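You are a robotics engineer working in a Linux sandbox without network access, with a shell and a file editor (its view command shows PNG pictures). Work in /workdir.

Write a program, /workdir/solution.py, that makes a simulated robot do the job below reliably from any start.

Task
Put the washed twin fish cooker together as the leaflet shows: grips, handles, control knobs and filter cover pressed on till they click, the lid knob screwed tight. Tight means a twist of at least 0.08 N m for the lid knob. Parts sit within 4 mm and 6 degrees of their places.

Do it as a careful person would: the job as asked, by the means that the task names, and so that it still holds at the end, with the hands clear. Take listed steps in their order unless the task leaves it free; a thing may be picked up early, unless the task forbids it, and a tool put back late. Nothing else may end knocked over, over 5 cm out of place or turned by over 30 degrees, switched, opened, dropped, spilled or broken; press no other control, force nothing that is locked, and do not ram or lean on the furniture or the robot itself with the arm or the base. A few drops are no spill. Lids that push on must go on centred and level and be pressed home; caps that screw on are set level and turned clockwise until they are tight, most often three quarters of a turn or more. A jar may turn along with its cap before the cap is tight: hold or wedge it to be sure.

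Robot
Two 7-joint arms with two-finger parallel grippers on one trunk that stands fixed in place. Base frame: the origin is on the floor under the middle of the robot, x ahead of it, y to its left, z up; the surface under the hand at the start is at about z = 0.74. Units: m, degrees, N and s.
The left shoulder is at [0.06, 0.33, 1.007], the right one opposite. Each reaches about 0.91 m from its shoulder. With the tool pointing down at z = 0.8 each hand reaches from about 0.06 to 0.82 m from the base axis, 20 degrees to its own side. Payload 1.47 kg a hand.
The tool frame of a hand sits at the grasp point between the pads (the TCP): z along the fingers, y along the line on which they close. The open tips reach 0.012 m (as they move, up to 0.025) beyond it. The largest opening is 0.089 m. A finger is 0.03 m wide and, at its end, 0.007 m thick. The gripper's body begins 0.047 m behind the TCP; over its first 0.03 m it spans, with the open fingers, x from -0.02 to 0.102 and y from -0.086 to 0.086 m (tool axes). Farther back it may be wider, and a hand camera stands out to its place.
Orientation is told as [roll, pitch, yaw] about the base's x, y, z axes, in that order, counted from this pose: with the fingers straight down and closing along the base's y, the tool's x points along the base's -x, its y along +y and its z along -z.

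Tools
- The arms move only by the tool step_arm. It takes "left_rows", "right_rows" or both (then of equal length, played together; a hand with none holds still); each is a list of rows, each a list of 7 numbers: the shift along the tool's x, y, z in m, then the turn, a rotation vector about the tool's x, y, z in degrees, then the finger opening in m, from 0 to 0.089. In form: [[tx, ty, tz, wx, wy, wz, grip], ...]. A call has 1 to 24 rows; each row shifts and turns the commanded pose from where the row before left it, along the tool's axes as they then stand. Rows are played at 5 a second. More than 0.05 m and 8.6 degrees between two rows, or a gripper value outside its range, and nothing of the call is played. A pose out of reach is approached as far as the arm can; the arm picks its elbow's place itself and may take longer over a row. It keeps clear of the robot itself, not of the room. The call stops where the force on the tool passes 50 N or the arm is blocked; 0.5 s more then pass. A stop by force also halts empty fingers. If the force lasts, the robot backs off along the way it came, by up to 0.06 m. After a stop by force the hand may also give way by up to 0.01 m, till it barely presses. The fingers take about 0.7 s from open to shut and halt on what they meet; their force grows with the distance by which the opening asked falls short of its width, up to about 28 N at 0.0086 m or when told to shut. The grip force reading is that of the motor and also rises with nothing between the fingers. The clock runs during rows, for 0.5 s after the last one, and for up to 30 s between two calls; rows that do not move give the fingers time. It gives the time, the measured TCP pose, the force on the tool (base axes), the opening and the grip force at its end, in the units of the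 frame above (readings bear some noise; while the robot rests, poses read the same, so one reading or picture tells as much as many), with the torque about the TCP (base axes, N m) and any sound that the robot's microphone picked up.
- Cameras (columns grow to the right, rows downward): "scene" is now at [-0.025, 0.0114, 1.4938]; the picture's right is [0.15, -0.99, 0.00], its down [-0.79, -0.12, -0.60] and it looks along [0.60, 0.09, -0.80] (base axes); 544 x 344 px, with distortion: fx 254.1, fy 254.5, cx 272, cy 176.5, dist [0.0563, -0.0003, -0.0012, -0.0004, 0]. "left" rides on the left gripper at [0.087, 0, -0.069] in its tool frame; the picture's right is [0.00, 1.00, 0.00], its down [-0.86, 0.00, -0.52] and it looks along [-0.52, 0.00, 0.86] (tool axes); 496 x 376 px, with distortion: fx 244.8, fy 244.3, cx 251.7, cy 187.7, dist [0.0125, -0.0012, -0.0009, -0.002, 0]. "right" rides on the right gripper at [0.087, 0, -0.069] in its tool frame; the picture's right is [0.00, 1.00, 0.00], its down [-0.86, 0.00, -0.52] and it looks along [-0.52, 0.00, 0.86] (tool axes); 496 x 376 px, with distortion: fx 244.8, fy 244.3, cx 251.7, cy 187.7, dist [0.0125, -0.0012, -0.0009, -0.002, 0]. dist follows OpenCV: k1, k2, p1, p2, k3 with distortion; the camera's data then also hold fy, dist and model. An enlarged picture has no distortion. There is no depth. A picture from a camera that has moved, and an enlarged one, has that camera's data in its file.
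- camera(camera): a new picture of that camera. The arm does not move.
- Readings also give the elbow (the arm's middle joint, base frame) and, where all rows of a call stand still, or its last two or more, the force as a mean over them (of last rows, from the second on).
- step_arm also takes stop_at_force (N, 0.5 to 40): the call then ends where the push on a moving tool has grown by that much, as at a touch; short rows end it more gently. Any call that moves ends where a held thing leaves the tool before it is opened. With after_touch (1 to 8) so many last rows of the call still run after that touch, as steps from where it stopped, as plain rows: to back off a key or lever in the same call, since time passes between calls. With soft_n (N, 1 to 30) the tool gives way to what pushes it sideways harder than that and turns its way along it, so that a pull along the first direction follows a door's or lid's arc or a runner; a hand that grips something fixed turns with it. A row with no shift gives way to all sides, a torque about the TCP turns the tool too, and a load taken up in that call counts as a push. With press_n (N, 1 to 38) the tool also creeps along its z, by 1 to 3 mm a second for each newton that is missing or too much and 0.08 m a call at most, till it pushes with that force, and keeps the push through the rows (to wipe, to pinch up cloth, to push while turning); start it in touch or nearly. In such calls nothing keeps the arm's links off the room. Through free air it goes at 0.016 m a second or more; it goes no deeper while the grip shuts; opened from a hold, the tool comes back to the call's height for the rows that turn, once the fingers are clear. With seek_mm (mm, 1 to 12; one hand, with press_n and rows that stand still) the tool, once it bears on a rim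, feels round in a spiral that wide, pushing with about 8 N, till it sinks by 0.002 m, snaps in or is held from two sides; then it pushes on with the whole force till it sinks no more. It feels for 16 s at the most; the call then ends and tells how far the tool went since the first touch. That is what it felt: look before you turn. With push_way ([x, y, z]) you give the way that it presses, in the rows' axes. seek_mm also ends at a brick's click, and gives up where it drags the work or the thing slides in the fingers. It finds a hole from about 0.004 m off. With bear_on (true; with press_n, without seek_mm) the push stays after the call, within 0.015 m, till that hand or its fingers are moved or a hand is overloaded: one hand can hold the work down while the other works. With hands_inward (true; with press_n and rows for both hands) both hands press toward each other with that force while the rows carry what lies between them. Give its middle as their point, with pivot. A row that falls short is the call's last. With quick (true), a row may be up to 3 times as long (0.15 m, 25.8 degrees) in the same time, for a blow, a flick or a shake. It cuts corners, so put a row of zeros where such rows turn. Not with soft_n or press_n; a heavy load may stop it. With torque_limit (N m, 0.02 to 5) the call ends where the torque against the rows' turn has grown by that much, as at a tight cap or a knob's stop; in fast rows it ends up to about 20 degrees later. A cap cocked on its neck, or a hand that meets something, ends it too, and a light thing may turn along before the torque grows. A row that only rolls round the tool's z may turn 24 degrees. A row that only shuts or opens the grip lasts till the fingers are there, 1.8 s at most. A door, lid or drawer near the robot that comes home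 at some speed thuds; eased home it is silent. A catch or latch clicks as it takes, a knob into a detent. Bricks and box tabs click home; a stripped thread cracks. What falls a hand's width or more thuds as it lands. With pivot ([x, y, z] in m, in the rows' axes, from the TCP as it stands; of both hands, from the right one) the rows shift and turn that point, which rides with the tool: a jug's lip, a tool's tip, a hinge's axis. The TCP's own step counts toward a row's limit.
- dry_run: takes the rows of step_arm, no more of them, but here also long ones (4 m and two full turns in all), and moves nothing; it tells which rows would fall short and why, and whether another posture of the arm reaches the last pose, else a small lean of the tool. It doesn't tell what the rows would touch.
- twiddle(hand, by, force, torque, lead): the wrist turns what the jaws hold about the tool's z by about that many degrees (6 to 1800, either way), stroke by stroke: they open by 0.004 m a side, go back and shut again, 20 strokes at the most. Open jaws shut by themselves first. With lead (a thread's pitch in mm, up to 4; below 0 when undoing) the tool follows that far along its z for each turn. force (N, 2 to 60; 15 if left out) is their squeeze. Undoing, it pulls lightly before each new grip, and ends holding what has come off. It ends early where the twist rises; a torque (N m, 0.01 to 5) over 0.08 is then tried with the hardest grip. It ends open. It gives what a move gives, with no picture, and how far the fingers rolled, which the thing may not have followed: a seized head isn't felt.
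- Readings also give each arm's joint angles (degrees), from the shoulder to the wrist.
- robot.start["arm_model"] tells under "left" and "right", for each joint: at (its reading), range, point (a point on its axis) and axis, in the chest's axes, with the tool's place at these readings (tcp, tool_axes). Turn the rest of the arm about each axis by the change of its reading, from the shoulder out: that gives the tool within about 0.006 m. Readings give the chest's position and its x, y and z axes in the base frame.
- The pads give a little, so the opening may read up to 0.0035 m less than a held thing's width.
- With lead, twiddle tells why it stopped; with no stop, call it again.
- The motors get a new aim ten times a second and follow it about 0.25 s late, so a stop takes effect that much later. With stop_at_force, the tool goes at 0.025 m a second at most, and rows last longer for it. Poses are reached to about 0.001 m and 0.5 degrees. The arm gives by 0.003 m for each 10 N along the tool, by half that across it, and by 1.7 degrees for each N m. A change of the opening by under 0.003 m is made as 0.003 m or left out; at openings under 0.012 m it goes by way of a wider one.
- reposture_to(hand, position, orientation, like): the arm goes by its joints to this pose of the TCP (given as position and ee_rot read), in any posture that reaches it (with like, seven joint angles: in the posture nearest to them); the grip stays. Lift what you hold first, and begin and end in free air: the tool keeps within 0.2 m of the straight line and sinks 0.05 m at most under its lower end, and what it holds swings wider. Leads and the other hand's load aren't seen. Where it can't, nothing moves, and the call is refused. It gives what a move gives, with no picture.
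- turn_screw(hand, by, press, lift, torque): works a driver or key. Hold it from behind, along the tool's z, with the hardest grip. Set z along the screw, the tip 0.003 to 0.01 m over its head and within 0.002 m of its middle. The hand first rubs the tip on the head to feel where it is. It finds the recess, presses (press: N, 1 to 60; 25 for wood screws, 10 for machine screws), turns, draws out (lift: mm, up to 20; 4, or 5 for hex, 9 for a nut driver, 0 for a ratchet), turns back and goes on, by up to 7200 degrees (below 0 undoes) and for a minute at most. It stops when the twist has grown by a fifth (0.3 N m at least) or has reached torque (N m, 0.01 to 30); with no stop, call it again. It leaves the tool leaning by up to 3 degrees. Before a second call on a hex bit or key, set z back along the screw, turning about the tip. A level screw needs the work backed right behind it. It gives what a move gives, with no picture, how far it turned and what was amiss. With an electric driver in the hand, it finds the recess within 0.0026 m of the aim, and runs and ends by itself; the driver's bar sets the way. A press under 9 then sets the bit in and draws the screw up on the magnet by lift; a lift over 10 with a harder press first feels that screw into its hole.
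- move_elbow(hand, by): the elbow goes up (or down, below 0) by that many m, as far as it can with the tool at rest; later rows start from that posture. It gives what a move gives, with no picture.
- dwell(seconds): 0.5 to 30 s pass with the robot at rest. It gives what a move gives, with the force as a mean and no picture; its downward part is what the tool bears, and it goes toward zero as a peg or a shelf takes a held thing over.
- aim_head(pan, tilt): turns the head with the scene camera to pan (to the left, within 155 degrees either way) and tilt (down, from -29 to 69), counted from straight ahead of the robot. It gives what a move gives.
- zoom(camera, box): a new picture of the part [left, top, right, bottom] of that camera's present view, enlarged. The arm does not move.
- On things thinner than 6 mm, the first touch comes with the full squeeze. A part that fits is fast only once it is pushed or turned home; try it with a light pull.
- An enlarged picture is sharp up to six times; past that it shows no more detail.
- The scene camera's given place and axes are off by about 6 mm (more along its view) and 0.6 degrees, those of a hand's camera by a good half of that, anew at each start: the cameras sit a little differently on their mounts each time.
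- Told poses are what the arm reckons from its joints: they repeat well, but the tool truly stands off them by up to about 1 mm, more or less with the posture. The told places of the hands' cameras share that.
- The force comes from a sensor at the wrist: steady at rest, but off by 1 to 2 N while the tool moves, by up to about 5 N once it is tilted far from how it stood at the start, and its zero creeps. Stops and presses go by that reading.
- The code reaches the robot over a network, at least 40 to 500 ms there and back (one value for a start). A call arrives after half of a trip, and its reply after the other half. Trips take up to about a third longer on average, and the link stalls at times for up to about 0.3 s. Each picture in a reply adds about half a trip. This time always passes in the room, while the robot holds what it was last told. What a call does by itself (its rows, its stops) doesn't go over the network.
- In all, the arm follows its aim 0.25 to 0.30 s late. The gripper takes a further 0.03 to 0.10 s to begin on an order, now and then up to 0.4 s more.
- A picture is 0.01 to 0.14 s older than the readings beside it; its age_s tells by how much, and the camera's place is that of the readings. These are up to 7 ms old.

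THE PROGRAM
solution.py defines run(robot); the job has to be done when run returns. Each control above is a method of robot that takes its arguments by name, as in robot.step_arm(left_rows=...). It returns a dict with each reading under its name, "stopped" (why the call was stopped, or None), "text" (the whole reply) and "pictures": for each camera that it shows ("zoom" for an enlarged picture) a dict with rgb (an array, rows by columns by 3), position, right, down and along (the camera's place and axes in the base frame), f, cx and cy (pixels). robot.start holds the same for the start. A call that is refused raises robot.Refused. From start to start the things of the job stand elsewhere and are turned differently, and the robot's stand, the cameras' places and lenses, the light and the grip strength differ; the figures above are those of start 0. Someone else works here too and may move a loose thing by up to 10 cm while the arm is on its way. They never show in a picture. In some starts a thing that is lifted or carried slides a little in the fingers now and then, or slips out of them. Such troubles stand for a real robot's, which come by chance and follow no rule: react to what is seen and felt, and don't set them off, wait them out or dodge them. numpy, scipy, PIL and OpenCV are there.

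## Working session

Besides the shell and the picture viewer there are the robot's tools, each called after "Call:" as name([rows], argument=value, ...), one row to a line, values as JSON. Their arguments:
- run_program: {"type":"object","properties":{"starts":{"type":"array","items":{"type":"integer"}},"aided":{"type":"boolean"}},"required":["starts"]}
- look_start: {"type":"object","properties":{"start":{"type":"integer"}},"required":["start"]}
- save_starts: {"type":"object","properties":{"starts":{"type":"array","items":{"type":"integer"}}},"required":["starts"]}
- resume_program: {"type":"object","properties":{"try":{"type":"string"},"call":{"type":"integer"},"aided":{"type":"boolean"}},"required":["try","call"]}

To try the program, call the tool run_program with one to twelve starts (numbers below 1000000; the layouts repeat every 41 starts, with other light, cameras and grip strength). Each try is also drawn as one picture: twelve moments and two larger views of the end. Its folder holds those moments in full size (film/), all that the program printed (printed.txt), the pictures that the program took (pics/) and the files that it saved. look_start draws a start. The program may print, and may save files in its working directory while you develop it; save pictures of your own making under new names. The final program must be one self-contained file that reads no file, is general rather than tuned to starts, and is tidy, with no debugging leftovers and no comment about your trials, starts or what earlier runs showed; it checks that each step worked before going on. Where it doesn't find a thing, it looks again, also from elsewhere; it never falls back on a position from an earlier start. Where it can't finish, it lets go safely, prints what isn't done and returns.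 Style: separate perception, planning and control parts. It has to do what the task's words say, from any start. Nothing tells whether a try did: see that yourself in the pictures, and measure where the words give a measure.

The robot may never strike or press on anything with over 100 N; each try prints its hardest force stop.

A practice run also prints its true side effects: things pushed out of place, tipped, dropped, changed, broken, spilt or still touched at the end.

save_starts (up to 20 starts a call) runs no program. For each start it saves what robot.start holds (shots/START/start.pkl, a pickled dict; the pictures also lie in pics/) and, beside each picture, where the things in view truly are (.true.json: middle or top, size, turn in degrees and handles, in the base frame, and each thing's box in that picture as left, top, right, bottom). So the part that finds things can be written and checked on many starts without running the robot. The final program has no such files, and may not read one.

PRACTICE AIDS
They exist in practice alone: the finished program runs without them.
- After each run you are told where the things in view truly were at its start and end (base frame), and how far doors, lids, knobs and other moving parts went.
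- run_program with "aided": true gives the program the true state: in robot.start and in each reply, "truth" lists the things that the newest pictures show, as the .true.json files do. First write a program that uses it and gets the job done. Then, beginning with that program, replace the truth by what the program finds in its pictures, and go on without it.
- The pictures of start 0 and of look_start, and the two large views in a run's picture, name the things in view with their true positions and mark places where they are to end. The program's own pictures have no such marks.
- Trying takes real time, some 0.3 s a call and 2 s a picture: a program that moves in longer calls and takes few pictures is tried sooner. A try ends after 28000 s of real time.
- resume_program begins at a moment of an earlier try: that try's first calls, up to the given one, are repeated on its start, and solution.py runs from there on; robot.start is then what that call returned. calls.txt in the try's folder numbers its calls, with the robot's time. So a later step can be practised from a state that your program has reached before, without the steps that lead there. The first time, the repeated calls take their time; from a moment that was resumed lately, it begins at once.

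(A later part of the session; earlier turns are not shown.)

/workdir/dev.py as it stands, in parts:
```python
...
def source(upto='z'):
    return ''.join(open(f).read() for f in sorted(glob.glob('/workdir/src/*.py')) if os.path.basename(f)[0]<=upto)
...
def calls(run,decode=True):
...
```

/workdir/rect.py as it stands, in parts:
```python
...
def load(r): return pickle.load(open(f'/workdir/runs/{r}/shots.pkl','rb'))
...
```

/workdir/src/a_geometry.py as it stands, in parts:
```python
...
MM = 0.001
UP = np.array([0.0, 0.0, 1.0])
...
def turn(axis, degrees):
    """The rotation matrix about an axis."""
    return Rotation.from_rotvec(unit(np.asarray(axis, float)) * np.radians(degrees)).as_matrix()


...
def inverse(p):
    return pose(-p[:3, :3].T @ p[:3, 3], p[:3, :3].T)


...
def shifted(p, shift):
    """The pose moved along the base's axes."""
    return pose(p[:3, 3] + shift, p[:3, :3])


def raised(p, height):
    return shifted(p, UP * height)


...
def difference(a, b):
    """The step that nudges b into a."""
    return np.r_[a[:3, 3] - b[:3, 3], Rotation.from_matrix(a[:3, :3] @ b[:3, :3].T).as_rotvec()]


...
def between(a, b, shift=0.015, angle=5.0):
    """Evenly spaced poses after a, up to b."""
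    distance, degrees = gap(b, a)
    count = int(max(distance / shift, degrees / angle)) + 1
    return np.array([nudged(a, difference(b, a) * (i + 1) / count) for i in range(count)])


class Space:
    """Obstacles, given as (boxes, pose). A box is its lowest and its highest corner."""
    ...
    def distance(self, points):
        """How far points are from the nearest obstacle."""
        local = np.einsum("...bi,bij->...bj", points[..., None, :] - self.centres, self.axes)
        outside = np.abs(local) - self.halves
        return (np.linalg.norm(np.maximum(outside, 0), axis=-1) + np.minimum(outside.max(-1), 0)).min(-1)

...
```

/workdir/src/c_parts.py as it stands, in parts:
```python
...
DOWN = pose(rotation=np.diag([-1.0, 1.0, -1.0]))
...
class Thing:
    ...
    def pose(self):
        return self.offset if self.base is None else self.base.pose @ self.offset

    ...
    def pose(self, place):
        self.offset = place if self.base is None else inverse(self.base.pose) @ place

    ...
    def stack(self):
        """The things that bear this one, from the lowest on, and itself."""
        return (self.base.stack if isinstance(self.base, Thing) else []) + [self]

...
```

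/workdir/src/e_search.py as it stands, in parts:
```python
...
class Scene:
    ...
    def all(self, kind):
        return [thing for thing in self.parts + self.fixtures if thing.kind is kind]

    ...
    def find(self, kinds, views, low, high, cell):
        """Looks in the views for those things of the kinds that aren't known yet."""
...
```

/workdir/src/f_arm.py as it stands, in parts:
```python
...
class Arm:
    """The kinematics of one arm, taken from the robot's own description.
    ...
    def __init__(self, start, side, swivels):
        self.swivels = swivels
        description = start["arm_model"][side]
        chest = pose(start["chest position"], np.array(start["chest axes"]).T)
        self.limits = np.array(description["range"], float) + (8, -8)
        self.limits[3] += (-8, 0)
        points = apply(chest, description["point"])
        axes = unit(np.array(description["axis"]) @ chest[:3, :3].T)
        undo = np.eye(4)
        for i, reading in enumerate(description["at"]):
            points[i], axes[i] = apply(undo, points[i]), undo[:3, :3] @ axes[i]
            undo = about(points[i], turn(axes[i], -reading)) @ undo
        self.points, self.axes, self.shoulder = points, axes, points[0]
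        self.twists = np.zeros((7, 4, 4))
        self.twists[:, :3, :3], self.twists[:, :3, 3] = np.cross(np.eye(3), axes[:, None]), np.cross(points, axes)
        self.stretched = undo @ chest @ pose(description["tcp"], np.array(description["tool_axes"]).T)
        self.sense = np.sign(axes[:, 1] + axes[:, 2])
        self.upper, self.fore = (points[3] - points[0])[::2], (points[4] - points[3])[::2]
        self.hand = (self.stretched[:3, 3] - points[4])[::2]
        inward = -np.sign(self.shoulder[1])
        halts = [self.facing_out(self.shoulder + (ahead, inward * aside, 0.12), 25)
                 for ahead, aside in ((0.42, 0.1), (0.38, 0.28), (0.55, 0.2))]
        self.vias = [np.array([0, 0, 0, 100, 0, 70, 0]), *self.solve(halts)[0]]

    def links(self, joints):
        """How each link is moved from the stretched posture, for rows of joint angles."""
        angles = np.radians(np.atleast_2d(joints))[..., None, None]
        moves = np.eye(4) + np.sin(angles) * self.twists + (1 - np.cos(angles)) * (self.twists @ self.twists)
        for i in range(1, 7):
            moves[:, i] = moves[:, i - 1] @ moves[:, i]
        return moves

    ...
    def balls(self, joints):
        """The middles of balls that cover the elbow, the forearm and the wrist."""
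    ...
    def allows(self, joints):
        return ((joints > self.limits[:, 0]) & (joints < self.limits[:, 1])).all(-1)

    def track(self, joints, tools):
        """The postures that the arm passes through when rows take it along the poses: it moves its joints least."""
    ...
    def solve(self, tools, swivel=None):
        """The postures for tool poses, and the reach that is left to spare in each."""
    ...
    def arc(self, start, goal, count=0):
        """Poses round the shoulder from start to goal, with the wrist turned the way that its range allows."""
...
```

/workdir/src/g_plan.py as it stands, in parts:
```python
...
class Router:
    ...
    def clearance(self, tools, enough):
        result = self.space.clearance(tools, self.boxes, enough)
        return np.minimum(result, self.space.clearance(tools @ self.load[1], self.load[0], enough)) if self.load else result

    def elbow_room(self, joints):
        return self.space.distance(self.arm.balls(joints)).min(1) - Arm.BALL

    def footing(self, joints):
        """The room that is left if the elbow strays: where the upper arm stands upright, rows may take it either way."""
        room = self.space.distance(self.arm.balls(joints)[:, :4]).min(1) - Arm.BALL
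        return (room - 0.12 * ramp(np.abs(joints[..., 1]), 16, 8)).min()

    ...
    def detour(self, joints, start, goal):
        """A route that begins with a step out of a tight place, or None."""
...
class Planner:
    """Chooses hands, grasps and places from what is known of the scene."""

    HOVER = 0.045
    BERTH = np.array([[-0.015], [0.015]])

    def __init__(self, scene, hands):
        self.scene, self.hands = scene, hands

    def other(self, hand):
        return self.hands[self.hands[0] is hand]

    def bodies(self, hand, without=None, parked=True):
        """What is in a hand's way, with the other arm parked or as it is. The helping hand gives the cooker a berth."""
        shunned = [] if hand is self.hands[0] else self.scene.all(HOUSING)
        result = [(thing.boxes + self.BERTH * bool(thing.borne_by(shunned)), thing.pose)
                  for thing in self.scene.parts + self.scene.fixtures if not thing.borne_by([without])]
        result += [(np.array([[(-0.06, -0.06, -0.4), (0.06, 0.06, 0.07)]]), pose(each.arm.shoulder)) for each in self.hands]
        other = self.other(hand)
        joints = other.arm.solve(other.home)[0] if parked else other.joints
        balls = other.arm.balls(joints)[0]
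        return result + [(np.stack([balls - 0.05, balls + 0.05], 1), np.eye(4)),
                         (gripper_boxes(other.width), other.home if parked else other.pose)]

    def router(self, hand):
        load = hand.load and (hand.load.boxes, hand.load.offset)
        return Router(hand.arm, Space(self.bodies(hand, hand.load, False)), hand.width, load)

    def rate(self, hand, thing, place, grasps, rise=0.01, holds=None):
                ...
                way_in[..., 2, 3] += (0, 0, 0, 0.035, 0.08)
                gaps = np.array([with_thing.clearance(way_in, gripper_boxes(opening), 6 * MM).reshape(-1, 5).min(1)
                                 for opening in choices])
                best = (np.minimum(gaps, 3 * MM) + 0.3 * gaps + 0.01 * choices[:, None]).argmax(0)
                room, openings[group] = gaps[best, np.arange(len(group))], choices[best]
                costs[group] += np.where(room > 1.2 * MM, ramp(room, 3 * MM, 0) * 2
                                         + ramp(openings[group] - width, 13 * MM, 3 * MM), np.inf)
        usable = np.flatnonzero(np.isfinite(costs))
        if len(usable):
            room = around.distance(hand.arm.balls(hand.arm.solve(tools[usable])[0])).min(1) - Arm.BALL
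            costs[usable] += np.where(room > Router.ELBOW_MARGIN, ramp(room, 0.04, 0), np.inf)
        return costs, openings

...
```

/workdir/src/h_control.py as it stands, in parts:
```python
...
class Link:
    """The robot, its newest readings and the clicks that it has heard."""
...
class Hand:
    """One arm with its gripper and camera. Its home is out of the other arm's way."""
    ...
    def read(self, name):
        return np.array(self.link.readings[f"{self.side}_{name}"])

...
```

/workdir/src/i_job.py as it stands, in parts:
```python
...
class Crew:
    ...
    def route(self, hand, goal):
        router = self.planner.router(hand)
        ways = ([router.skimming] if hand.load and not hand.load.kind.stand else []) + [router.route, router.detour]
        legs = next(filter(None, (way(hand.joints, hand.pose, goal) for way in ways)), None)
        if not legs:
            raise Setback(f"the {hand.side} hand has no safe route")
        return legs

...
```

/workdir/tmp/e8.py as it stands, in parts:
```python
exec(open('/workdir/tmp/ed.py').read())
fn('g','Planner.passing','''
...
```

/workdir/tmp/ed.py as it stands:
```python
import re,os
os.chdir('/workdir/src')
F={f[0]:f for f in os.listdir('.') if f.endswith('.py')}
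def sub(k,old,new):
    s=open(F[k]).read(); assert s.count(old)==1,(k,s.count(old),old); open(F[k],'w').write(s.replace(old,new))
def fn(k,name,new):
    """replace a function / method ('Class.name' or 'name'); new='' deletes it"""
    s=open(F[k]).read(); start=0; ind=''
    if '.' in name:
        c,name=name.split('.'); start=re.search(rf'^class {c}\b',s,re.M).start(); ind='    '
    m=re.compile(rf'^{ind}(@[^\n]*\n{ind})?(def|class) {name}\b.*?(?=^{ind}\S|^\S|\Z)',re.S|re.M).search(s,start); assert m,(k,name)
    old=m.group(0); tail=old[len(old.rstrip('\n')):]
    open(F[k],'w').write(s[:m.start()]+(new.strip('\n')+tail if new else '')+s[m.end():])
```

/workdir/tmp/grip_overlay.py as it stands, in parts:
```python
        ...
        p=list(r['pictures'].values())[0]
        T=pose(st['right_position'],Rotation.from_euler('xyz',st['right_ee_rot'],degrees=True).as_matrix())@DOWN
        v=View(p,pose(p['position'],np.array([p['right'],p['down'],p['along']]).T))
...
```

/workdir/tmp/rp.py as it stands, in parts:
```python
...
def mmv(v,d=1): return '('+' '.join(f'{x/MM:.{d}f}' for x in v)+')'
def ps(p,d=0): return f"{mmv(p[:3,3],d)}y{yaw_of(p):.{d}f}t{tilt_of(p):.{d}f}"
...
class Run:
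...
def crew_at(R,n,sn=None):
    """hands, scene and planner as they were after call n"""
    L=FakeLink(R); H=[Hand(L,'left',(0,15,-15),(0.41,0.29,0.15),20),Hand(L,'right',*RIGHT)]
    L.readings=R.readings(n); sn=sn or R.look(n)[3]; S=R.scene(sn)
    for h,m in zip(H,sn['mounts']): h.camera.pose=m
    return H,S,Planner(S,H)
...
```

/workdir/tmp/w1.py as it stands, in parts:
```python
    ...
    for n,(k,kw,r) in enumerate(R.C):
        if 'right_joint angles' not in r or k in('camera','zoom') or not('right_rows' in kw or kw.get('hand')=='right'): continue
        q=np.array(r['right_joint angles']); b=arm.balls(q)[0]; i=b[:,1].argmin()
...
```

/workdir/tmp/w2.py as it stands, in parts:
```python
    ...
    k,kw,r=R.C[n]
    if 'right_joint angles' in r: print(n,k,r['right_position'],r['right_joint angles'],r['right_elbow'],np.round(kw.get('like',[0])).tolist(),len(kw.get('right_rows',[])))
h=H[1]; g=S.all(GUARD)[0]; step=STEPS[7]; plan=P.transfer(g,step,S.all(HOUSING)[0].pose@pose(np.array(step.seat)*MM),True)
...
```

```bash
cd /workdir && grep -n "^def \|^class " src/c_parts.py | tr '\n' ';' && sed -n '/^class Pinch/,$p' src/c_parts.py
```

```text
7:def housing_shape():;30:def pot_shape():;42:def heater_shape():;58:def pointer_shape():;64:def knob_shape(colour):;74:def guard_shape():;86:def basket_shape():;99:def lid_shape():;122:def cup_shape():;132:def grip_shape():;140:def handle_shape():;149:def filter_shape(colour):;156:def cover_shape():;165:def lid_knob_shape():;174:def fingers_shape():;183:def slab_shape(width, depth, thickness, colour):;193:def block_shape(*boxes):;201:class Pinch:;215:def round_pinches(z, diameter, height):;219:def box_pinches(z, width, depth, height):;228:class Kind:;295:class Step:;337:def tip_reach(opening):;342:def gripper_boxes(opening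):;353:class Thing:;429:def merged(thing, riders):;class Pinch:
    """Two opposite faces for the pads, in mm. At yaw 0 they face along the thing's y, at roll 90 along its z.

    A slanted pinch holds a heavy thing by its flange, with the outer fingertip as a prop under it.
    """
    centre: tuple
    yaw: float
    width: float
    length: float
    height: float
    slant: float = 0.0
    roll: float = 0.0


def round_pinches(z, diameter, height):
    return [Pinch((0, 0, z), yaw, diameter, 4, height) for yaw in range(0, 180, 30)]


def box_pinches(z, width, depth, height):
    """Across the middle of a box both ways, and near the ends of its long sides."""
    ends = [(side * (width / 2 - 12), 0, 0, depth) for side in (-1, 1) if width > 50]
    ends += [(0, side * (depth / 2 - 12), 90, width) for side in (-1, 1) if depth > 50]
    return ([Pinch((0, 0, z), 0, depth, min(width, 30), height), Pinch((0, 0, z), 90, width, min(depth, 30), height)]
            + [Pinch((x, y, z), yaw, across, 24, height) for x, y, yaw, across in ends])


@dataclass(eq=False)
class Kind:
    """A sort of thing. The period is the turn after which it is the same again.

    The rests are the turns about its x axis in which it may lie, the tumbles the further turns about x and y in which
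    it may end after a fall. The yaws are a range that it is known to face in. It may come on a stand.
    """
    name: str
    shape: Shape
    period: float
    pinches: list = ()
    count: int = 1
    rests: tuple = (0,)
    tumbles: tuple = ()
    floors: tuple = (MAT_TOP, TABLE_TOP)
    yaws: tuple = ()
    pointer: bool = False
    fixed: bool = False
    stand: object = None

    def at_rest(self, place):
        """The pose turned into the nearest attitude in which the thing can lie on a level surface."""
        up, angles = place[2, :3], np.radians(self.rests)[:, None]
        ups = np.vstack([np.cos(angles) * UP + np.sin(angles) * unit(up * (1, 1, 0)), np.eye(3), -np.eye(3)])
        return stood(place, ups[(ups @ up).argmax()])

    def turned_like(self, place, other):
        """Of the poses in which the thing is the same as in the place, the one that is nearest to the other pose."""
        yaw = yaw_of(inverse(place) @ other)
        return place @ flat(0, 0, 0, yaw - wrapped(yaw, self.period))


TABLE = Kind("table", slab_shape(800, 1500, 30, WOOD), 180, floors=(TABLE_TOP - 30 * MM,), yaws=(-8, 8), fixed=True)
WIDE_MAT = Kind("wide mat", slab_shape(370, 450, 8, LIGHT), 180, count=2, floors=(TABLE_TOP,), yaws=(-15, 15), fixed=True)
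NARROW_MAT = Kind("narrow mat", slab_shape(109, 439, 8, BLUE), 180, floors=(TABLE_TOP,), yaws=(-15, 15), fixed=True)
LEAFLET = Kind("leaflet", slab_shape(420, 297, 2, LIGHT), 360, rests=(60,), floors=(TABLE_TOP,), yaws=(-130, -50), fixed=True)
WALL = Kind("wall", block_shape((-1500, 1500, -1000, -750, -710, 1500), (400, 650, -1000, 1500, -710, 1500)), 360)
UNSEEN = Kind("unseen things", block_shape((-400, 400, -750, 750, 30, 210), (220, 400, -750, 750, 210, 300)), 360)
FINGERS = Kind("fingers", fingers_shape(), 360)
POINTER = Kind("pointer", pointer_shape(), 360)
STAND = Kind("heater stand", block_shape((-68, 68, 61, 115, 0, 64)), 360)
HOUSING = Kind("housing", housing_shape(), 360, floors=(TABLE_TOP,))
POT = Kind("pot", pot_shape(), 180, [Pinch((0, side * 87.3, 81.4), 0, 14, 30, 14, -25 * side) for side in (-1, 1)])
HEATER = Kind("heater", heater_shape(), 360, [Pinch((0, 88, 113), 0, 48, 30, 30)], tumbles=((-38, 0),), stand=STAND)
LID = Kind("lid", lid_shape(), 360, [Pinch((0, 22, 20), 90, 66, 30, 18)])
GUARD = Kind("guard", guard_shape(), 180, [Pinch((0, 0, 47), 90, 4, 30, 24)])
BASKET = Kind("basket", basket_shape(), 360, [Pinch((0, -61, 73), 90, 24, 30, 20)], 2)
HANDLE = Kind("handle", handle_shape(), 360,
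              [Pinch((0, 45, 9), 90, 24, 30, 18), Pinch((0, 8, 9), 90, 22, 30, 16), Pinch((0, -30, 9), 90, 22, 30, 16),
               Pinch((0, -30, 9), 90, 15.5, 30, 22, roll=90)], 2, tumbles=((0, 90), (0, -90), (180, 0)))
GRIP = Kind("side grip", grip_shape(), 180, box_pinches(12, 24, 84, 24) + [Pinch((0, y, 12), 90, 24, 24, 23, roll=90) for y in (-30, 30)],
            2, tumbles=((0, 90), (180, 0)))
COVER = Kind("filter cover", cover_shape(), 180, box_pinches(6, 74, 58, 12), tumbles=((180, 0),))
CUP = Kind("drip cup", cup_shape(), 180, box_pinches(31, 33, 43, 18) + box_pinches(9, 33, 43, 18), tumbles=((90, 0), (0, 90), (180, 0)))
GREASE_FILTER = Kind("grease filter", filter_shape(LIGHT), 180, box_pinches(5.5, 57, 41, 7))
CHARCOAL_FILTER = Kind("charcoal filter", filter_shape(DARK), 180, box_pinches(5.5, 57, 41, 7))
RED_KNOB = Kind("red knob", knob_shape(RED), 360, round_pinches(8.5, 30, 17), tumbles=((90, 0), (180, 0)), pointer=True)
WHITE_KNOB = Kind("white knob", knob_shape(LIGHT), 360, round_pinches(8.5, 30, 17), tumbles=((90, 0), (180, 0)), pointer=True)
LID_KNOB = Kind("lid knob", lid_knob_shape(), ROUND, round_pinches(21.5, 34, 13) + round_pinches(7.5, 18, 15),
                rests=(0, 180, 62))
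PARTS = [HOUSING, POT, HEATER, LID, GUARD, BASKET, HANDLE, COVER, GRIP, CUP, CHARCOAL_FILTER, GREASE_FILTER,
         RED_KNOB, WHITE_KNOB, LID_KNOB]

BULKY, FLOATING = (POT, HEATER, GUARD, BASKET, LID), (POT, GUARD, BASKET, LID)
RESTS, CLICKS, SCREWS = "rests", "clicks", "screws"


@dataclass(frozen=True)
class Step:
    """One part and its seat in the frame of its base, in mm.

    At entry over the seat it meets pins or a rim. Where the fingers can't follow, it is let go at drop over the seat.
    """
    part: Kind
    base: Kind
    seat: tuple
    entry: float
    joint: str = RESTS
    which: int = 0
    drop: float = 0.0

    @property
    def hover(self):
        return (self.entry - self.drop + 10) * MM


STEPS = [
    Step(CUP, HOUSING, (141.5, 70, 64), 16),
    Step(GRIP, HOUSING, (-140, -20, 90), 13, CLICKS),
    Step(GRIP, HOUSING, (140, -20, 90), 13, CLICKS),
    Step(POT, HOUSING, (0, 0, 28), 30),
    Step(HEATER, HOUSING, (0, 44, 32), 20),
    Step(RED_KNOB, HEATER, (-38, 88, 128), 10, CLICKS),
    Step(WHITE_KNOB, HEATER, (38, 88, 128), 10, CLICKS),
    Step(GUARD, HOUSING, (0, -5, 46), 5),
    Step(BASKET, HOUSING, (-53, -10, 49), 5),
    Step(BASKET, HOUSING, (53, -10, 49), 5),
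    Step(HANDLE, BASKET, (0, -133, 83), 11, CLICKS, 0),
    Step(HANDLE, BASKET, (0, -133, 83), 11, CLICKS, 1),
    Step(LID, POT, (0, 0, 93), 7),
    Step(GREASE_FILTER, LID, (0, 22, 10.6), 18.3, drop=17),
    Step(CHARCOAL_FILTER, LID, (0, 22, 19.6), 9.3, drop=8),
    Step(LID_KNOB, LID, (0, -42, 11), 11, SCREWS),
    Step(COVER, LID, (0, 22, 22), 7, CLICKS),
]

DOWN = pose(rotation=np.diag([-1.0, 1.0, -1.0]))
WIDEST = 0.089


def tip_reach(opening):
    """How far the fingertips stand beyond the TCP."""
    return np.interp(opening / MM, (0, 15, 30, 45, 60, 75, 89), (24.4, 25.3, 25.2, 23.7, 21.5, 17.4, 12.6)) * MM


def gripper_boxes(opening):
    """The gripper in the tool's frame. The first two boxes are the pads."""
    tip, half = tip_reach(opening) / MM, opening / 2 / MM
    pairs = [(15, half, half + 7.5, tip - 40, tip), (9, half + 7, half + 12, tip - 40, tip - 8),
             (14, half, half + 22, tip - 62, tip - 33), (9, 40, 58 + 0.63 * half, -92, -42)]
    boxes = [(-x, x, *sorted((side * y0, side * y1)), z0, z1) for x, y0, y1, z0, z1 in pairs for side in (-1, 1)]
    boxes += [(-24, 24, -52, 52, -150, -47), (-53, -24, -20, 20, -122, -82), (24, 72, -8, 8, -125, -75),
              (68, 104, -15, 15, -98, -55), (-48, 48, -48, 48, -260, -150)]
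    return np.reshape(boxes, (-1, 3, 2)).transpose(0, 2, 1) * MM


class Thing:
    """One thing in the room. It moves along with its base, which is another thing, a hand or None.

    Its seat is where it belongs in the frame of its base, once it has been mounted.
    """

    def __init__(self, kind, place):
        self.kind, self.base, self.offset = kind, None, place
        self.seat, self.failed = None, []

    @property
    def pose(self):
        return self.offset if self.base is None else self.base.pose @ self.offset

    @pose.setter
    def pose(self, place):
        self.offset = place if self.base is None else inverse(self.base.pose) @ place

    @property
    def boxes(self):
        return self.kind.shape.boxes

    @property
    def hull(self):
        """One box round all of its boxes."""
        return np.array([[self.boxes[:, 0].min(0), self.boxes[:, 1].max(0)]])

    @property
    def corners(self):
        return apply(self.pose, corners(self.boxes).reshape(-1, 3))

    @property
    def middle(self):
        points = self.corners
        return (points.min(0) + points.max(0)) / 2

    @property
    def bottom(self):
        return self.corners[:, 2].min()

    @property
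    def stack(self):
        """The things that bear this one, from the lowest on, and itself."""
        return (self.base.stack if isinstance(self.base, Thing) else []) + [self]

    @property
    def due(self):
        """Where a mounted thing is when it and all that bears it are in their seats."""
        return self.base.due @ self.seat if self.base else self.pose

    def attach(self, base):
        place, self.base = self.pose, base
        self.pose = place

    @contextlib.contextmanager
    def supposed_at(self, place):
        base, offset = self.base, self.offset
        self.base, self.offset = None, place
        try:
            yield
        finally:
            self.base, self.offset = base, offset

    def borne_by(self, things, firmly=False):
        """The first of the things that is this one or bears it, if any. A floating part isn't borne firmly."""
        if self in things:
            return self
        if isinstance(self.base, Thing) and not (firmly and self.kind in FLOATING):
            return self.base.borne_by(things, firmly)
        return None

    def failures(self, grasp):
        """A cost for being like the grasps that have failed on it."""
        return sum(3 * (gap(grasp.hold, hold)[1] < 25) for hold in self.failed)


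def merged(thing, riders):
    """One kind for a thing together with what is mounted on it."""
    shape = Shape(0)
    for rider in riders:
        part, place = rider.kind.shape, inverse(thing.pose) @ rider.pose
        ways = (part.rows[:, 3:12].reshape(-1, 3) @ place[:3, :3].T).reshape(-1, 9)
        shape.rows = np.vstack([shape.rows, np.c_[apply(place, part.rows[:, :3]), ways, part.rows[:, 12:]]])
        shape.boxes = np.vstack([shape.boxes, np.sort(apply(place, part.boxes), 1)])
    return Kind(thing.kind.name, shape, 360, floors=thing.kind.floors)
```

```bash
cd /workdir && ls runs/031_start55 runs/031_start55/film && grep -n "meet the robot" -r runs/*/calls.txt | cut -c1-220 | head -20; cat tmp/tr.py | head -30
```

```text
runs/031_start55:
calls.pkl
calls.txt
film
film.png
looks.pkl
pics
printed.txt
solution.py
state_0.pkl
state_1.pkl
state_10.pkl
state_11.pkl
state_12.pkl
state_13.pkl
state_14.pkl
state_15.pkl
state_2.pkl
state_3.pkl
state_4.pkl
state_5.pkl
state_6.pkl
state_7.pkl
state_8.pkl
state_9.pkl
state_end.pkl
trace.txt

runs/031_start55/film:
00_0s.png
01_35s.png
02_86s.png
03_151s.png
04_214s.png
05_301s.png
06_375s.png
07_525s.png
08_718s.png
09_934s.png
10_1036s.png
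11_1157s.png
"""tr.py RUN a b [pattern]: compact trace"""
import sys,re; sys.path.insert(0,'/workdir'); import dev
a,b=int(sys.argv[2]),int(sys.argv[3]); pat=sys.argv[4] if len(sys.argv)>4 else ''
for l in open(dev.folder(sys.argv[1])+'/trace.txt'):
    m=re.match(r'\s*(\d+)\s+(\d+) (.*)',l)
    if not m:
        if b>5000: print(l.rstrip()[:160])
        continue
    n=int(m[1]); t=re.sub(r"'hardest press[^']*',? ?",'',m[3])
    if t.endswith('[]') and 'press' not in t and 'twiddle' not in t: continue
    if not a<=n<=b or not re.search(pat,t) or (not pat and ('sight' in t or "'press_n': 1}" in t and 'heard' not in t)): continue
    t=re.sub(r'stopped in row \d+ \(\w+ hand\): ','',t); t=re.sub(r'the force on the tool changed.*?("|$)','TOUCH',t).replace('the left tool went since the first touch','went').replace('step_arm','')
    t=re.sub(r'-0\.0\b','0',t); t=re.sub(r'(?<![\d.])0\.0\b','0',t); t=re.sub(r'-0(?![.\d])','0',t); t=re.sub(r'(?<!\d)0\.(\d)',r'.\1',t); t=re.sub(r' +',' ',t)
    print(n,t[:170])
```

View /workdir/runs/031_start55/film/11_1157s.png

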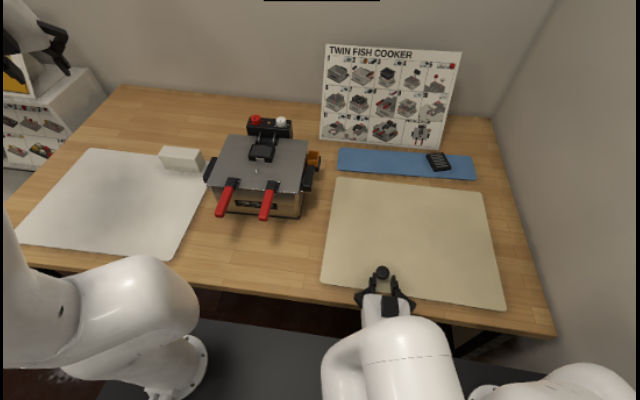

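```bash
cd /workdir/tmp && cat > q1.py <<'EOF'
from rp import *
for run in ('031_start48','031_start55'):
    R=Run(run)
    for n,(k,kw,r) in enumerate(R.C):
        t=r.get('text','') if isinstance(r,dict) else ''
        if "robot's body" in t:
            i=t.find("robot's body"); print(run,n,k,t[max(0,i-260):i+120].replace('\n',' | '))
            print('   ',r['right_joint angles'],r['right_elbow'],r['right_position'],r['right_ee_rot'])
            break
print(json.dumps(R.C[0][2]['arm_model'])[:1500])
EOF
python q1.py
```

```text
031_start48 772 step_arm 03] | right_gripper_width: 0.0334 | right_finger_force: 28.0 | right_joint angles: [-15.0, -26.3, 101.7, 163.6, -40.9, 46.2, -30.5] | right_elbow: [-0.0609, -0.244, 1.265] | right hand out of reach, approached as far as the arm can: row 1 (row 1: the arm would meet the robot's body; short by 0.003 m and 0.0 degrees) | right joints allow a turn about the tool's z of: [0.0, 0.0] | chest positi
    [-15.0, -26.3, 101.7, 163.6, -40.9, 46.2, -30.5] [-0.0609, -0.244, 1.265] [0.2592, -0.1666, 0.7947] [-0.3, -60.1, -29.7]
031_start55 602 step_arm 0.08] | right_gripper_width: 0.0391 | right_finger_force: 0.0 | right_joint angles: [108.2, 51.6, -7.1, 151.8, 92.0, -61.0, -155.1] | right_elbow: [-0.016, -0.079, 1.1479] | right hand out of reach, approached as far as the arm can: row 2 (row 2: the arm would meet the robot's body; short by 0.023 m and 0.0 degrees) | right joints allow a turn about the tool's z of: [160.0, -20.0] | chest po
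    [108.2, 51.6, -7.1, 151.8, 92.0, -61.0, -155.1] [-0.016, -0.079, 1.1479] [0.2871, -0.0996, 0.7837] [1.2, -69.7, -0.9]
{"left": {"at": [43.14, -20.53, -7.91, 117.64, -2.75, 82.71, -143.9], "range": [[-175.0, 175.0], [-116.0, 118.0], [-175.0, 175.0], [-3.0, 181.0], [-175.0, 175.0], [-95.0, 178.0], [-175.0, 175.0]], "point": [[0.06, 0.33, 0.0], [0.06, 0.33, 0.0], [-0.015, 0.4003, 0.2744], [0.0255, 0.3722, 0.2926], [0.3102, 0.1694, 0.326], [0.3102, 0.1694, 0.326], [0.3716, 0.1246, 0.2291]], "axis": [[0.0, 0.0, -1.0], [0.6838, 0.7297, 0.0], [0.2559, -0.2398, -0.9365], [0.5832, 0.8109, -0.0483], [-0.8017, 0.5842, 0.1266], [0.5888, 0.8082, -0.0006], [0.0001, 0.0007, 1.0]], "slides": [false, false, false, false, false, false, false], "tcp": [0.3716, 0.1245, 0.0793], "tool_axes": [[-1.0, -0.0004, 0.0001], [-0.0004, 1.0, -0.0007], [-0.0001, -0.0007, -1.0]]}, "right": {"at": [58.4, -14.95, -30.37, 121.23, -7.91, 71.94, -148.65], "range": [[-175.0, 175.0], [-116.0, 118.0], [-175.0, 175.0], [-3.0, 181.0], [-175.0, 175.0], [-95.0, 178.0], [-175.0, 175.0]], "point": [[0.06, -0.33, 0.0], [0.06, -0.33, 0.0], [0.0204, -0.3944, 0.2831], [0.0659, -0.371, 0.2948], [0.3699, -0.1983, 0.2614], [0.3699, -0.1983, 0.2614], [0.4347, -0.1588, 0.1643]], "axis": [[0.0, 0.0, 1.0], [-0.8517, 0.524, 0.0], [-0.1352, -0.2197, 0.9662], [-0.4789, 0.8681, 0.1304], [0.8118, 0.4945, -0.3106], [-0.5203, 0.854, -0.0003], [-0.0003, -0.0005, -1.0]], "slides": [false, false, false, false, false, false, false], "tcp": [0.4347, -0.1589, 0.0145], "tool_axes": [[-1.0, 0.0, 0.0003], [0.0, 1.0, -0.0005], [-0.0003, -0.0005, -1.0]]}}
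```

```bash
cd /workdir && cat dev.py | head -60 && cat build.py && cp solution.py old/solution_031.py && cp -r src old/src_031
```

```text
"""dev helpers: load the pieces, record a run"""
import sys, glob, pickle, time, os
sys.path.insert(0,'/workdir')
def source(upto='z'):
    return ''.join(open(f).read() for f in sorted(glob.glob('/workdir/src/*.py')) if os.path.basename(f)[0]<=upto)
class Recorder:
    """wraps the robot; logs calls and replies; pictures as png bytes"""
    def __init__(s,robot):
        import cv2,numpy as np
        s._r=robot; s.Refused=robot.Refused; s.start=robot.start; s._f=open('calls.pkl','wb'); s._n=0; s._put('start',{},robot.start)
    def _put(s,name,kw,r):
        import cv2,numpy as np
        s.last=r; r=dict(r)
        if r.get('pictures'):
            r['pictures']={k:{**{a:b for a,b in p.items() if a!='rgb'},'png':cv2.imencode('.png',np.asarray(p['rgb']),[cv2.IMWRITE_PNG_COMPRESSION,1])[1]} for k,p in r['pictures'].items()}
        pickle.dump((name,kw,r),s._f); s._f.flush(); s._n+=1
    def __getattr__(s,name):
        def call(**kw):
            try: r=getattr(s._r,name)(**kw)
            except s._r.Refused as e:
                s._put(name,kw,{'refused':str(e)}); raise
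            s._put(name,kw,r); return r
        return call
def folder(run): return sorted(glob.glob(f'/workdir/runs/{run}')+glob.glob(f'/workdir/runs/{run}_*'))[0]
def calls(run,decode=True):
    import cv2
    d=folder(run); out=[]
    with open(d+'/calls.pkl','rb') as f:
        while True:
            try: c=pickle.load(f)
            except EOFError: break
            if decode:
                for p in (c[2].get('pictures') or {}).values(): p['rgb']=cv2.imdecode(p.pop('png'),1)
            out.append(c)
    return out
"""python3 build.py [dev [key=value ...] | final]"""
import sys, dev
src=dev.source()
if len(sys.argv)>1 and sys.argv[1]=='dev':
    opts=dict(a.split('=') for a in sys.argv[2:])
    src+=f"\n\nOPTS={opts!r}\n"+open('/workdir/devhooks.py').read()
open('/workdir/solution.py','w').write(src)
compile(src,'solution.py','exec'); print(len(src.split('\n')),'lines')
```

```bash
cd /workdir && cat > solution.py <<'EOF'
import sys; sys.path.insert(0,'/workdir'); import dev, pickle
exec(dev.source('h'))
def run(robot):
    link=Link(robot); out=[]
    for side,sw,sg in (('right',(30,44,17),-1),('left',(0,15,-15),1)):
        h=Hand(link,side,sw,(0.44,0.09,0.55),90)
        for z in (0.78,0.9,1.05,1.2):
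          for y in (-0.1,0.05,0.15,0.3,0.45):
            for pitch,yaw in ((0,0),(60,0),(60,40),(60,-40)):
                R=turn(UP,yaw)@turn((0,1,0),-pitch)@turn(UP,180)
                a=pose((0.45,sg*y,z),R)@DOWN
                path=list(h.arm.arc(h.pose,a,4))+[shifted(a,(-0.02*i,0,0)) for i in range(1,21)]
                P=[h.pose]+path
                mv=[difference(inverse(p)@q,np.eye(4)) for p,q in itertools.pairwise(P)]
                rows=[[*map(float,m[:3]),*map(float,np.degrees(m[3:])),0.05] for m in mv]
                try: t=robot.dry_run(**{side+'_rows':rows})['text']
                except robot.Refused as e: t='REF '+str(e)
                fine=[]
                for p,q in itertools.pairwise(P): fine.append(between(p,q))
                J=[];j=h.joints
                for f in fine: j=h.arm.track(j,f)[-1]; J.append(j)
                out.append((side,z,y,pitch,yaw,t,np.array(path),np.array(J)))
    pickle.dump(out,open('probe.pkl','wb'))
    print(out[1][5]); print(out[5][5])
EOF
```

```text
(no output)
```

Call:
run_program(starts=[41])

```text
start 41: the program ran to its end; ended at 21 s after 160 calls; force stops 0; side effects: none; picture: runs/032_start41/film.png
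truly, at the start (base frame, m): fish cooker housing middle [0.631, 0.26, 0.802], turned -82.0 degrees; enamel oil pot middle [0.592, 0.857, 0.798], turned -174.0 degrees; heater unit middle [0.524, 0.561, 0.817], turned -92.0 degrees; element guard middle [0.53, -0.365, 0.778], turned 173.0 degrees; small fry basket middle [0.358, 0.142, 0.787], turned 98.0 degrees; small fry basket middle [0.339, -0.268, 0.795], turned 0.0 degrees; drip cup middle [0.344, 0.645, 0.768], turned -45.0 degrees; fish cooker lid middle [0.536, -0.055, 0.763], turned 0.0 degrees; grease filter middle [0.74, -0.13, 0.752], turned 0.0 degrees; charcoal filter middle [0.74, -0.2, 0.752], turned 0.0 degrees; red heat knob middle [0.284, 0.913, 0.755], turned -131.0 degrees; white timer knob middle [0.327, 0.796, 0.756], turned 178.0 degrees; basket handle middle [0.713, -0.013, 0.757], turned 0.0 degrees; side grip middle [0.332, 0.593, 0.76], turned -92.0 degrees; basket handle middle [0.767, -0.013, 0.757], turned 0.0 degrees; side grip middle [0.342, 0.493, 0.76], turned -36.0 degrees
truly, at the end (base frame, m): fish cooker housing middle [0.631, 0.26, 0.802], turned -82.0 degrees; enamel oil pot middle [0.592, 0.857, 0.798], turned -174.0 degrees; heater unit middle [0.524, 0.561, 0.817], turned -92.0 degrees; element guard middle [0.53, -0.365, 0.778], turned 173.0 degrees; small fry basket middle [0.358, 0.142, 0.787], turned 98.0 degrees; small fry basket middle [0.339, -0.268, 0.795], turned 0.0 degrees; drip cup middle [0.344, 0.645, 0.768], turned -45.0 degrees; fish cooker lid middle [0.536, -0.055, 0.763], turned 0.0 degrees; grease filter middle [0.74, -0.13, 0.752], turned 0.0 degrees; charcoal filter middle [0.74, -0.2, 0.752], turned 0.0 degrees; red heat knob middle [0.284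, 0.913, 0.755], turned -131.0 degrees; white timer knob middle [0.327, 0.796, 0.756], turned 178.0 degrees; basket handle middle [0.713, -0.013, 0.757], turned 0.0 degrees; side grip middle [0.332, 0.593, 0.76], turned -92.0 degrees; basket handle middle [0.767, -0.013, 0.757], turned 0.0 degrees; side grip middle [0.342, 0.493, 0.76], turned -36.0 degrees
right hand would fall short: row 19, 20, 21, 22, 23, 24 (row 19: the arm would meet the robot's body; short by 0.02 m and 0.0 degrees; no clear posture reaches the last pose from here; it does with the tool turned by [0.0, -15.0, 0.0] degrees about the base axes)
right hand would fall short: row 16, 17, 18, 19, 20, 21, 22, 23, 24 (row 16: joint 1, 2, 5 at its end (1 is at the shoulder); short by 0.013 m and 0.0 degrees; no clear posture reaches the last pose from here; it does with the tool turned by [7.0, 0.0, 13.0] degrees about the base axes)
```

```bash
cd /workdir/tmp && cat > q2.py <<'EOF'
from rp import *
import re
R=Run('031_start44'); H,S,P=crew_at(R,40)
D=pickle.load(open('/workdir/runs/032_start41/probe.pkl','rb'))
for side,z,y,pitch,yaw,t,path,J in D:
    m=re.search(r'\(row (\d+): ([^;]*); short by ([\d.]+) m',t)
    if not m or 'body' not in m[2] : continue
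    n=int(m[1])-1; h=H[side=='right']
    if n<4: continue
    s=float(m[3]); j=J[n-1]+(J[n]-J[n-1])*max(0,1-s/0.02)
    B=h.arm.balls(j)[0]; mv=h.arm.links(j)[0]
    el=mv[3,:3]@np.r_[h.arm.points[3],1]; wr=mv[4,:3]@np.r_[h.arm.points[4],1]
    if side=='right' or z==0.78: print(side[0],z,y,pitch,yaw,'tcp x %.0f'%((path[n][0,3]+s)*1000),'elbow',mmv(el,0),'wrist',mmv(wr,0),'j',np.round(j[:4]).astype(int))
EOF
python q2.py
```

```text
Traceback (most recent call last):
  File "/workdir/tmp/q2.py", line 3, in <module>
    R=Run('031_start44'); H,S,P=crew_at(R,40)
                                ~~~~~~~^^^^^^
  File "/workdir/tmp/rp.py", line 85, in crew_at
    L.readings=R.readings(n); sn=sn or R.look(n)[3]; S=R.scene(sn)
                                       ~~~~~~^^^
  File "/workdir/tmp/rp.py", line 55, in look
    def look(s,n): return [l for l in s.looks if l[1]<=n][-1]
                          ~~~~~~~~~~~~~~~~~~~~~~~~~~~~~~~^^^^
IndexError: list index out of range
```

```bash
cd /workdir/tmp && sed -i 's/crew_at(R,40)/crew_at(R,200)/' q2.py && python q2.py
```

```text
r 0.78 -0.1 60 0 tcp x 170 elbow (-170 -148 957) wrist (-33 173 921) j [152  99 -85  97]
r 0.78 0.05 60 40 tcp x 146 elbow (47 -281 1300) wrist (17 -170 969) j [104   0   1 174]
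r 0.78 0.05 60 -40 tcp x 210 elbow (-129 -126 901) wrist (100 139 918) j [144 111 -91 108]
r 0.78 0.15 60 40 tcp x 314 elbow (94 -331 1303) wrist (181 -265 969) j [ 63  -6 -36 179]
r 0.78 0.15 60 -40 tcp x 189 elbow (54 -210 1279) wrist (44 -48 968) j [ 92  14   1 152]
r 0.78 0.3 60 40 tcp x 285 elbow (13 -395 1294) wrist (146 -409 969) j [ 17 -17 -66 183]
r 0.78 0.3 60 -40 tcp x 263 elbow (321 -385 874) wrist (58 -155 840) j [ 160 -109 -137  160]
r 0.78 0.45 60 0 tcp x 185 elbow (-25 -298 1290) wrist (8 -430 967) j [-54 -18 -71 184]
r 0.9 -0.1 60 0 tcp x 156 elbow (-167 -153 1081) wrist (-55 176 1029) j [152  73 -79  97]
r 0.9 -0.1 60 40 tcp x 122 elbow (80 -314 1303) wrist (13 -59 1072) j [130  -9 -29 152]
r 0.9 -0.1 60 -40 tcp x 349 elbow (153 -139 1215) wrist (177 182 1075) j [58 36 25 94]
r 0.9 0.05 60 0 tcp x 165 elbow (-43 -385 1281) wrist (-23 -107 1067) j [ 50 -27  57 159]
r 0.9 0.05 60 40 tcp x 198 elbow (-79 -480 1223) wrist (89 -214 1067) j [ 53 -53  22 181]
r 0.9 0.05 60 -40 tcp x 128 elbow (-232 -290 1047) wrist (-82 27 1029) j [  2 -82  89 131]
r 0.9 0.15 60 40 tcp x 333 elbow (-47 -455 1255) wrist (199 -268 1089) j [ 44 -43 -18 173]
r 0.9 0.15 60 -40 tcp x 140 elbow (-233 -381 991) wrist (-74 -69 1019) j [ 20 -94  87 150]
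r 0.9 0.3 0 0 tcp x 188 elbow (-202 -453 1074) wrist (118 -330 1147) j [ 24 -87  -9 178]
r 0.9 0.3 60 0 tcp x 400 elbow (181 -501 1219) wrist (157 -251 973) j [111 -44 -88 182]
r 0.9 0.3 60 40 tcp x 363 elbow (-147 -411 1204) wrist (166 -375 1051) j [ 13 -56 -37 183]
r 0.9 0.3 60 -40 tcp x 233 elbow (86 -242 1290) wrist (36 -140 958) j [ 49  10  47 169]
r 0.9 0.45 0 0 tcp x 121 elbow (-224 -242 1020) wrist (52 -418 1147) j [-23 -96 -32 175]
r 0.9 0.45 60 0 tcp x 240 elbow (-224 -352 919) wrist (64 -462 1088) j [  -5 -112  -62  177]
r 0.9 0.45 60 -40 tcp x 349 elbow (102 -333 1302) wrist (156 -288 958) j [ 73  -5 -51 185]
r 1.05 -0.1 60 0 tcp x 180 elbow (75 -291 1302) wrist (-13 36 1208) j [-24   6 127 122]
r 1.05 -0.1 60 40 tcp x 120 elbow (36 -281 1300) wrist (-100 -1 1139) j [125   0  -9 130]
r 1.05 0.05 60 0 tcp x 166 elbow (-226 -408 1029) wrist (-69 -113 1136) j [ 24 -90  63 152]
r 1.05 0.05 60 -40 tcp x 140 elbow (-206 -293 1135) wrist (-71 28 1176) j [  3 -67  73 123]
r 1.05 0.15 60 -40 tcp x 140 elbow (-235 -353 1038) wrist (-78 -63 1158) j [ 14 -89  63 141]
r 1.05 0.3 0 0 tcp x 144 elbow (-193 -453 1105) wrist (75 -332 1297) j [ 26 -81  -2 151]
r 1.05 0.3 60 40 tcp x 209 elbow (-191 -201 912) wrist (-11 -401 1138) j [ -34 -117  -38  175]
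r 1.05 0.3 60 -40 tcp x 179 elbow (-207 -378 884) wrist (-41 -190 1130) j [  19 -121   52  166]
r 1.05 0.45 60 0 tcp x 67 elbow (-109 -90 957) wrist (-163 -381 1145) j [ -64 -105  -57  155]
r 1.2 -0.1 60 40 tcp x 121 elbow (-120 -430 1222) wrist (-26 -97 1279) j [ 39 -51  42 134]
r 1.2 0.05 60 0 tcp x 167 elbow (-213 -382 1113) wrist (-70 -109 1282) j [ 18 -76  45 133]
r 1.2 0.05 60 -40 tcp x 176 elbow (-153 -283 1210) wrist (-38 31 1320) j [  0 -51  63 106]
r 1.2 0.15 60 -40 tcp x 140 elbow (-224 -303 1092) wrist (-80 -54 1294) j [  2 -80  47 122]
l 0.78 -0.1 60 0 tcp x 170 elbow (-102 178 1206) wrist (-15 -49 952) j [147  41 -49 129]
l 0.78 0.05 60 40 tcp x 126 elbow (59 150 1244) wrist (-17 -53 968) j [ 86  27  17 129]
l 0.78 0.05 60 -40 tcp x 146 elbow (46 282 1300) wrist (17 170 969) j [ 83   0  22 174]
l 0.78 0.15 60 40 tcp x 190 elbow (117 207 1272) wrist (52 41 969) j [ 50  19  41 150]
l 0.78 0.15 60 -40 tcp x 314 elbow (88 322 1303) wrist (180 263 969) j [ 44  -5 -15 179]
l 0.78 0.3 60 40 tcp x 239 elbow (59 295 1303) wrist (99 193 969) j [ 48  -4  27 178]
l 0.78 0.3 60 -40 tcp x 285 elbow (37 372 1301) wrist (146 409 969) j [  4 -12 -50 183]
l 0.78 0.45 60 0 tcp x 186 elbow (-19 303 1293) wrist (9 432 967) j [-55 -17 -68 184]
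```

```bash
cd /workdir/tmp && cat > e1.py <<'EOF'
exec(open('/workdir/tmp/ed.py').read())
sub('g','''    BERTH = np.array([[-0.015], [0.015]])
''','''    BERTH = np.array([[-0.015], [0.015]])
    TRUNK = np.array([[(-0.3, -0.3, 0), (0.015, 0.3, 1.03)], [(-0.3, -0.06, 1.03), (-0.1, 0.06, 1.45)],
                      [(-0.2, -0.08, 1.45), (0, 0.08, 1.6)]])
''')
sub('g','''        return result + [(np.stack([balls - 0.05, balls + 0.05], 1), np.eye(4)),''','''        return result + [(self.TRUNK, np.eye(4)), (np.stack([balls - 0.05, balls + 0.05], 1), np.eye(4)),''')
sub('g','''        if len(usable):
            room = around.distance(hand.arm.balls(hand.arm.solve(tools[usable])[0])).min(1) - Arm.BALL
''','''        if len(usable):
            postures = [hand.arm.solve(tools[usable] @ pose((0, 0, -back)))[0] for back in (0, self.HOVER)]
            room = np.min([around.distance(hand.arm.balls(joints)).min(1) for joints in postures], 0) - Arm.BALL
''')
EOF
python e1.py; cd /workdir/tmp; cat > q3.py <<'EOF'
from rp import *
R=Run('031_start44'); H,S,P=crew_at(R,200)
sp=Space([(Planner.TRUNK,np.eye(4))])
for d in sorted(glob.glob('/workdir/runs/031_*')):
    C=dev.calls(d.split('/')[-1],False); o=''
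    for h in H:
        N=[n for n,c in enumerate(C) if h.side+'_joint angles' in c[2]]
        J=np.array([C[n][2][h.side+'_joint angles'] for n in N]); D=sp.distance(h.arm.balls(J))-Arm.BALL
        i=D.min(1).argmin(); o+=f' {h.side} min {D.min()/MM:.0f} at {N[i]} ball {D[i].argmin()} {mmv(h.arm.balls(J[i])[0][D[i].argmin()],0)} n<12: {(D.min(1)<0.012).sum()}'
    print(d[-7:],o)
R=Run('031_start55'); H,S,P=crew_at(R,603); h=H[1]; rt=P.router(h)
print(ps(h.pose),h.width,rt.clearance(h.pose,0.02),rt.elbow_room(h.joints),rt.footing(h.joints))
for k in (0.03,0.07,0.15):
    tools=between(h.pose,raised(h.pose,k)); J=h.arm.track(h.joints,tools)
    print(k,rt.clearance(tools,0.02).min(),J[-1].round(),rt.elbow_room(J).min(),rt.footing(J),h.arm.allows(J).all())
print(rt.route(h.joints,h.pose,h.home),rt.detour(h.joints,h.pose,h.home))
EOF
python q3.py | cut -c1-250; python tr.py 031_start55 590 620
```

```text
start44  left min -11 at 258 ball 0 (-245 340 1054) n<12: 1 right min 40 at 282 ball 1 (38 -46 1125) n<12: 0
start46  left min 46 at 20 ball 0 (-92 163 1216) n<12: 0 right min 6 at 440 ball 1 (-38 -72 1145) n<12: 8
start48  left min 44 at 795 ball 0 (-205 232 1131) n<12: 0 right min -75 at 1204 ball 11 (-3 -152 1007) n<12: 62
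start49  left min 45 at 19 ball 0 (-92 162 1216) n<12: 0 right min -24 at 293 ball 1 (-67 -60 1085) n<12: 7
start50  left min 46 at 19 ball 0 (-92 163 1216) n<12: 0 right min 3 at 287 ball 1 (-40 -62 1121) n<12: 5
start51  left min 45 at 20 ball 0 (-92 162 1216) n<12: 0 right min -24 at 107 ball 1 (-97 -93 1125) n<12: 12
start52  left min 44 at 333 ball 0 (-92 161 1215) n<12: 0 right min 20 at 384 ball 1 (-91 -137 1194) n<12: 0
start53  left min 45 at 18 ball 0 (-92 162 1216) n<12: 0 right min -11 at 271 ball 1 (-54 -60 1101) n<12: 6
start55  left min 15 at 135 ball 0 (-32 83 1167) n<12: 0 right min -74 at 603 ball 7 (-2 -108 975) n<12: 8
start56  left min 46 at 19 ball 0 (-93 163 1216) n<12: 0 right min 26 at 278 ball 1 (-104 -143 1189) n<12: 0
start59  left min 43 at 18 ball 0 (-92 160 1214) n<12: 0 right min 9 at 347 ball 1 (-40 -86 1168) n<12: 4
start60  left min -25 at 319 ball 0 (-75 80 1126) n<12: 2 right min -7 at 373 ball 1 (-59 -89 1158) n<12: 7
(287 -100 784)y179t110 0.0391 [0.00627471] [-0.07365617] -0.01828650987759161
0.03 0.006641156426478673 [ 108.   44.   -8.  155.   93.  -62. -160.] -0.07274687341834657 -0.012820979708129572 True
0.07 0.006900757141888678 [ 108.   34.   -9.  157.   96.  -63. -168.] -0.07240655455924594 -0.0104672390223184 False
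0.15 0.006898115079311311 [ 108.   14.  -11.  159.  101.  -68. -188.] -0.07243812056168691 -0.010684664518130653 False
None None
590  measure lid knob .64 (714 -394 747)y-3t62 (-.6 .6 .2)[-.1 3.4 -3.4] 
593  gripped 33.6 28.1 [.2, .2, .3]
593  skim len .51/.51 .8s
598  load .62 (0 0 0)[0 0 0] 
600  > (305.5 -100.0 776.8) F [1.9, .5, 2.0] w 33.6 ["TOUCH]
602  > (287.1 -99.6 783.7) F [1.7, .2, 1.0] w 39.1 ["right hand out of reach, approached as far as the arm can: row 2 (row 2: the arm would meet the robot's body; short by .0
603  > (287.3 -99.7 783.6) F [1.8, .3, .8] w 39.1 ["right hand out of reach, approached as far as the arm can: row 1 (row 1: the arm would meet the robot's body; short by .01
604  > (287.3 -99.7 783.7) F [1.6, .4, .9] w 39.1 ["right hand out of reach, approached as far as the arm can: row 1 (row 1: the arm would meet the robot's body; short by .01
604  plan left FINAL hold (0 0 38)y0t180 tilt 0 open 56/34 to (525 263 872)y-28t0 .9s
604 SETBACK the right hand has no safe route
604 SETBACK the right hand has no safe route
604 SETBACK the right hand has no safe route
604  plan left FINAL hold (0 0 38)y0t180 tilt 0 open 56/34 to (525 263 872)y-28t0 1.4s
604 SETBACK the right hand has no safe route
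604 SETBACK the right hand has no safe route
604 SETBACK the right hand has no safe route
604  plan left FINAL hold (0 0 38)y0t180 tilt 0 open 56/34 to (525 263 872)y-28t0 1.0s
604 SETBACK the right hand has no safe route
604 SETBACK the right hand has no safe route
604 SETBACK the right hand has no safe route
604  plan left FINAL hold (0 0 38)y0t180 tilt 0 open 56/34 to (525 263 872)y-28t0 1.0s
604 SETBACK the right hand has no safe route
604 SETBACK the right hand has no safe route
604 SETBACK the right hand has no safe route
604  plan left FINAL hold (0 0 38)y0t180 tilt 0 open 56/34 to (525 263 872)y-28t0 .6s
604 SETBACK the right hand has no safe route
604 SETBACK the right hand has no safe route
604 SETBACK the right hand has no safe route
604  plan left FINAL hold (0 0 38)y0t180 tilt 0 open 56/34 to (525 263 872)y-28t0 .4s
604 SETBACK the right hand has no safe route
604 SETBACK the right hand has no safe route
604 SETBACK the right hand has no safe route
604  plan left FINAL hold (0 0 38)y0t180 tilt 0 open 56/34 to (525 263 872)y-28t0 .7s
604 SETBACK the right hand has no safe route
604 SETBACK the right hand has no safe route
604 SETBACK the right hand has no safe route
604  plan left FINAL hold (0 0 38)y0t180 tilt 0 open 56/34 to (525 263 872)y-28t0 .4s
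604 SETBACK the right hand has no safe route
604 SETBACK the right hand has no safe route
604 END real 1429s
```

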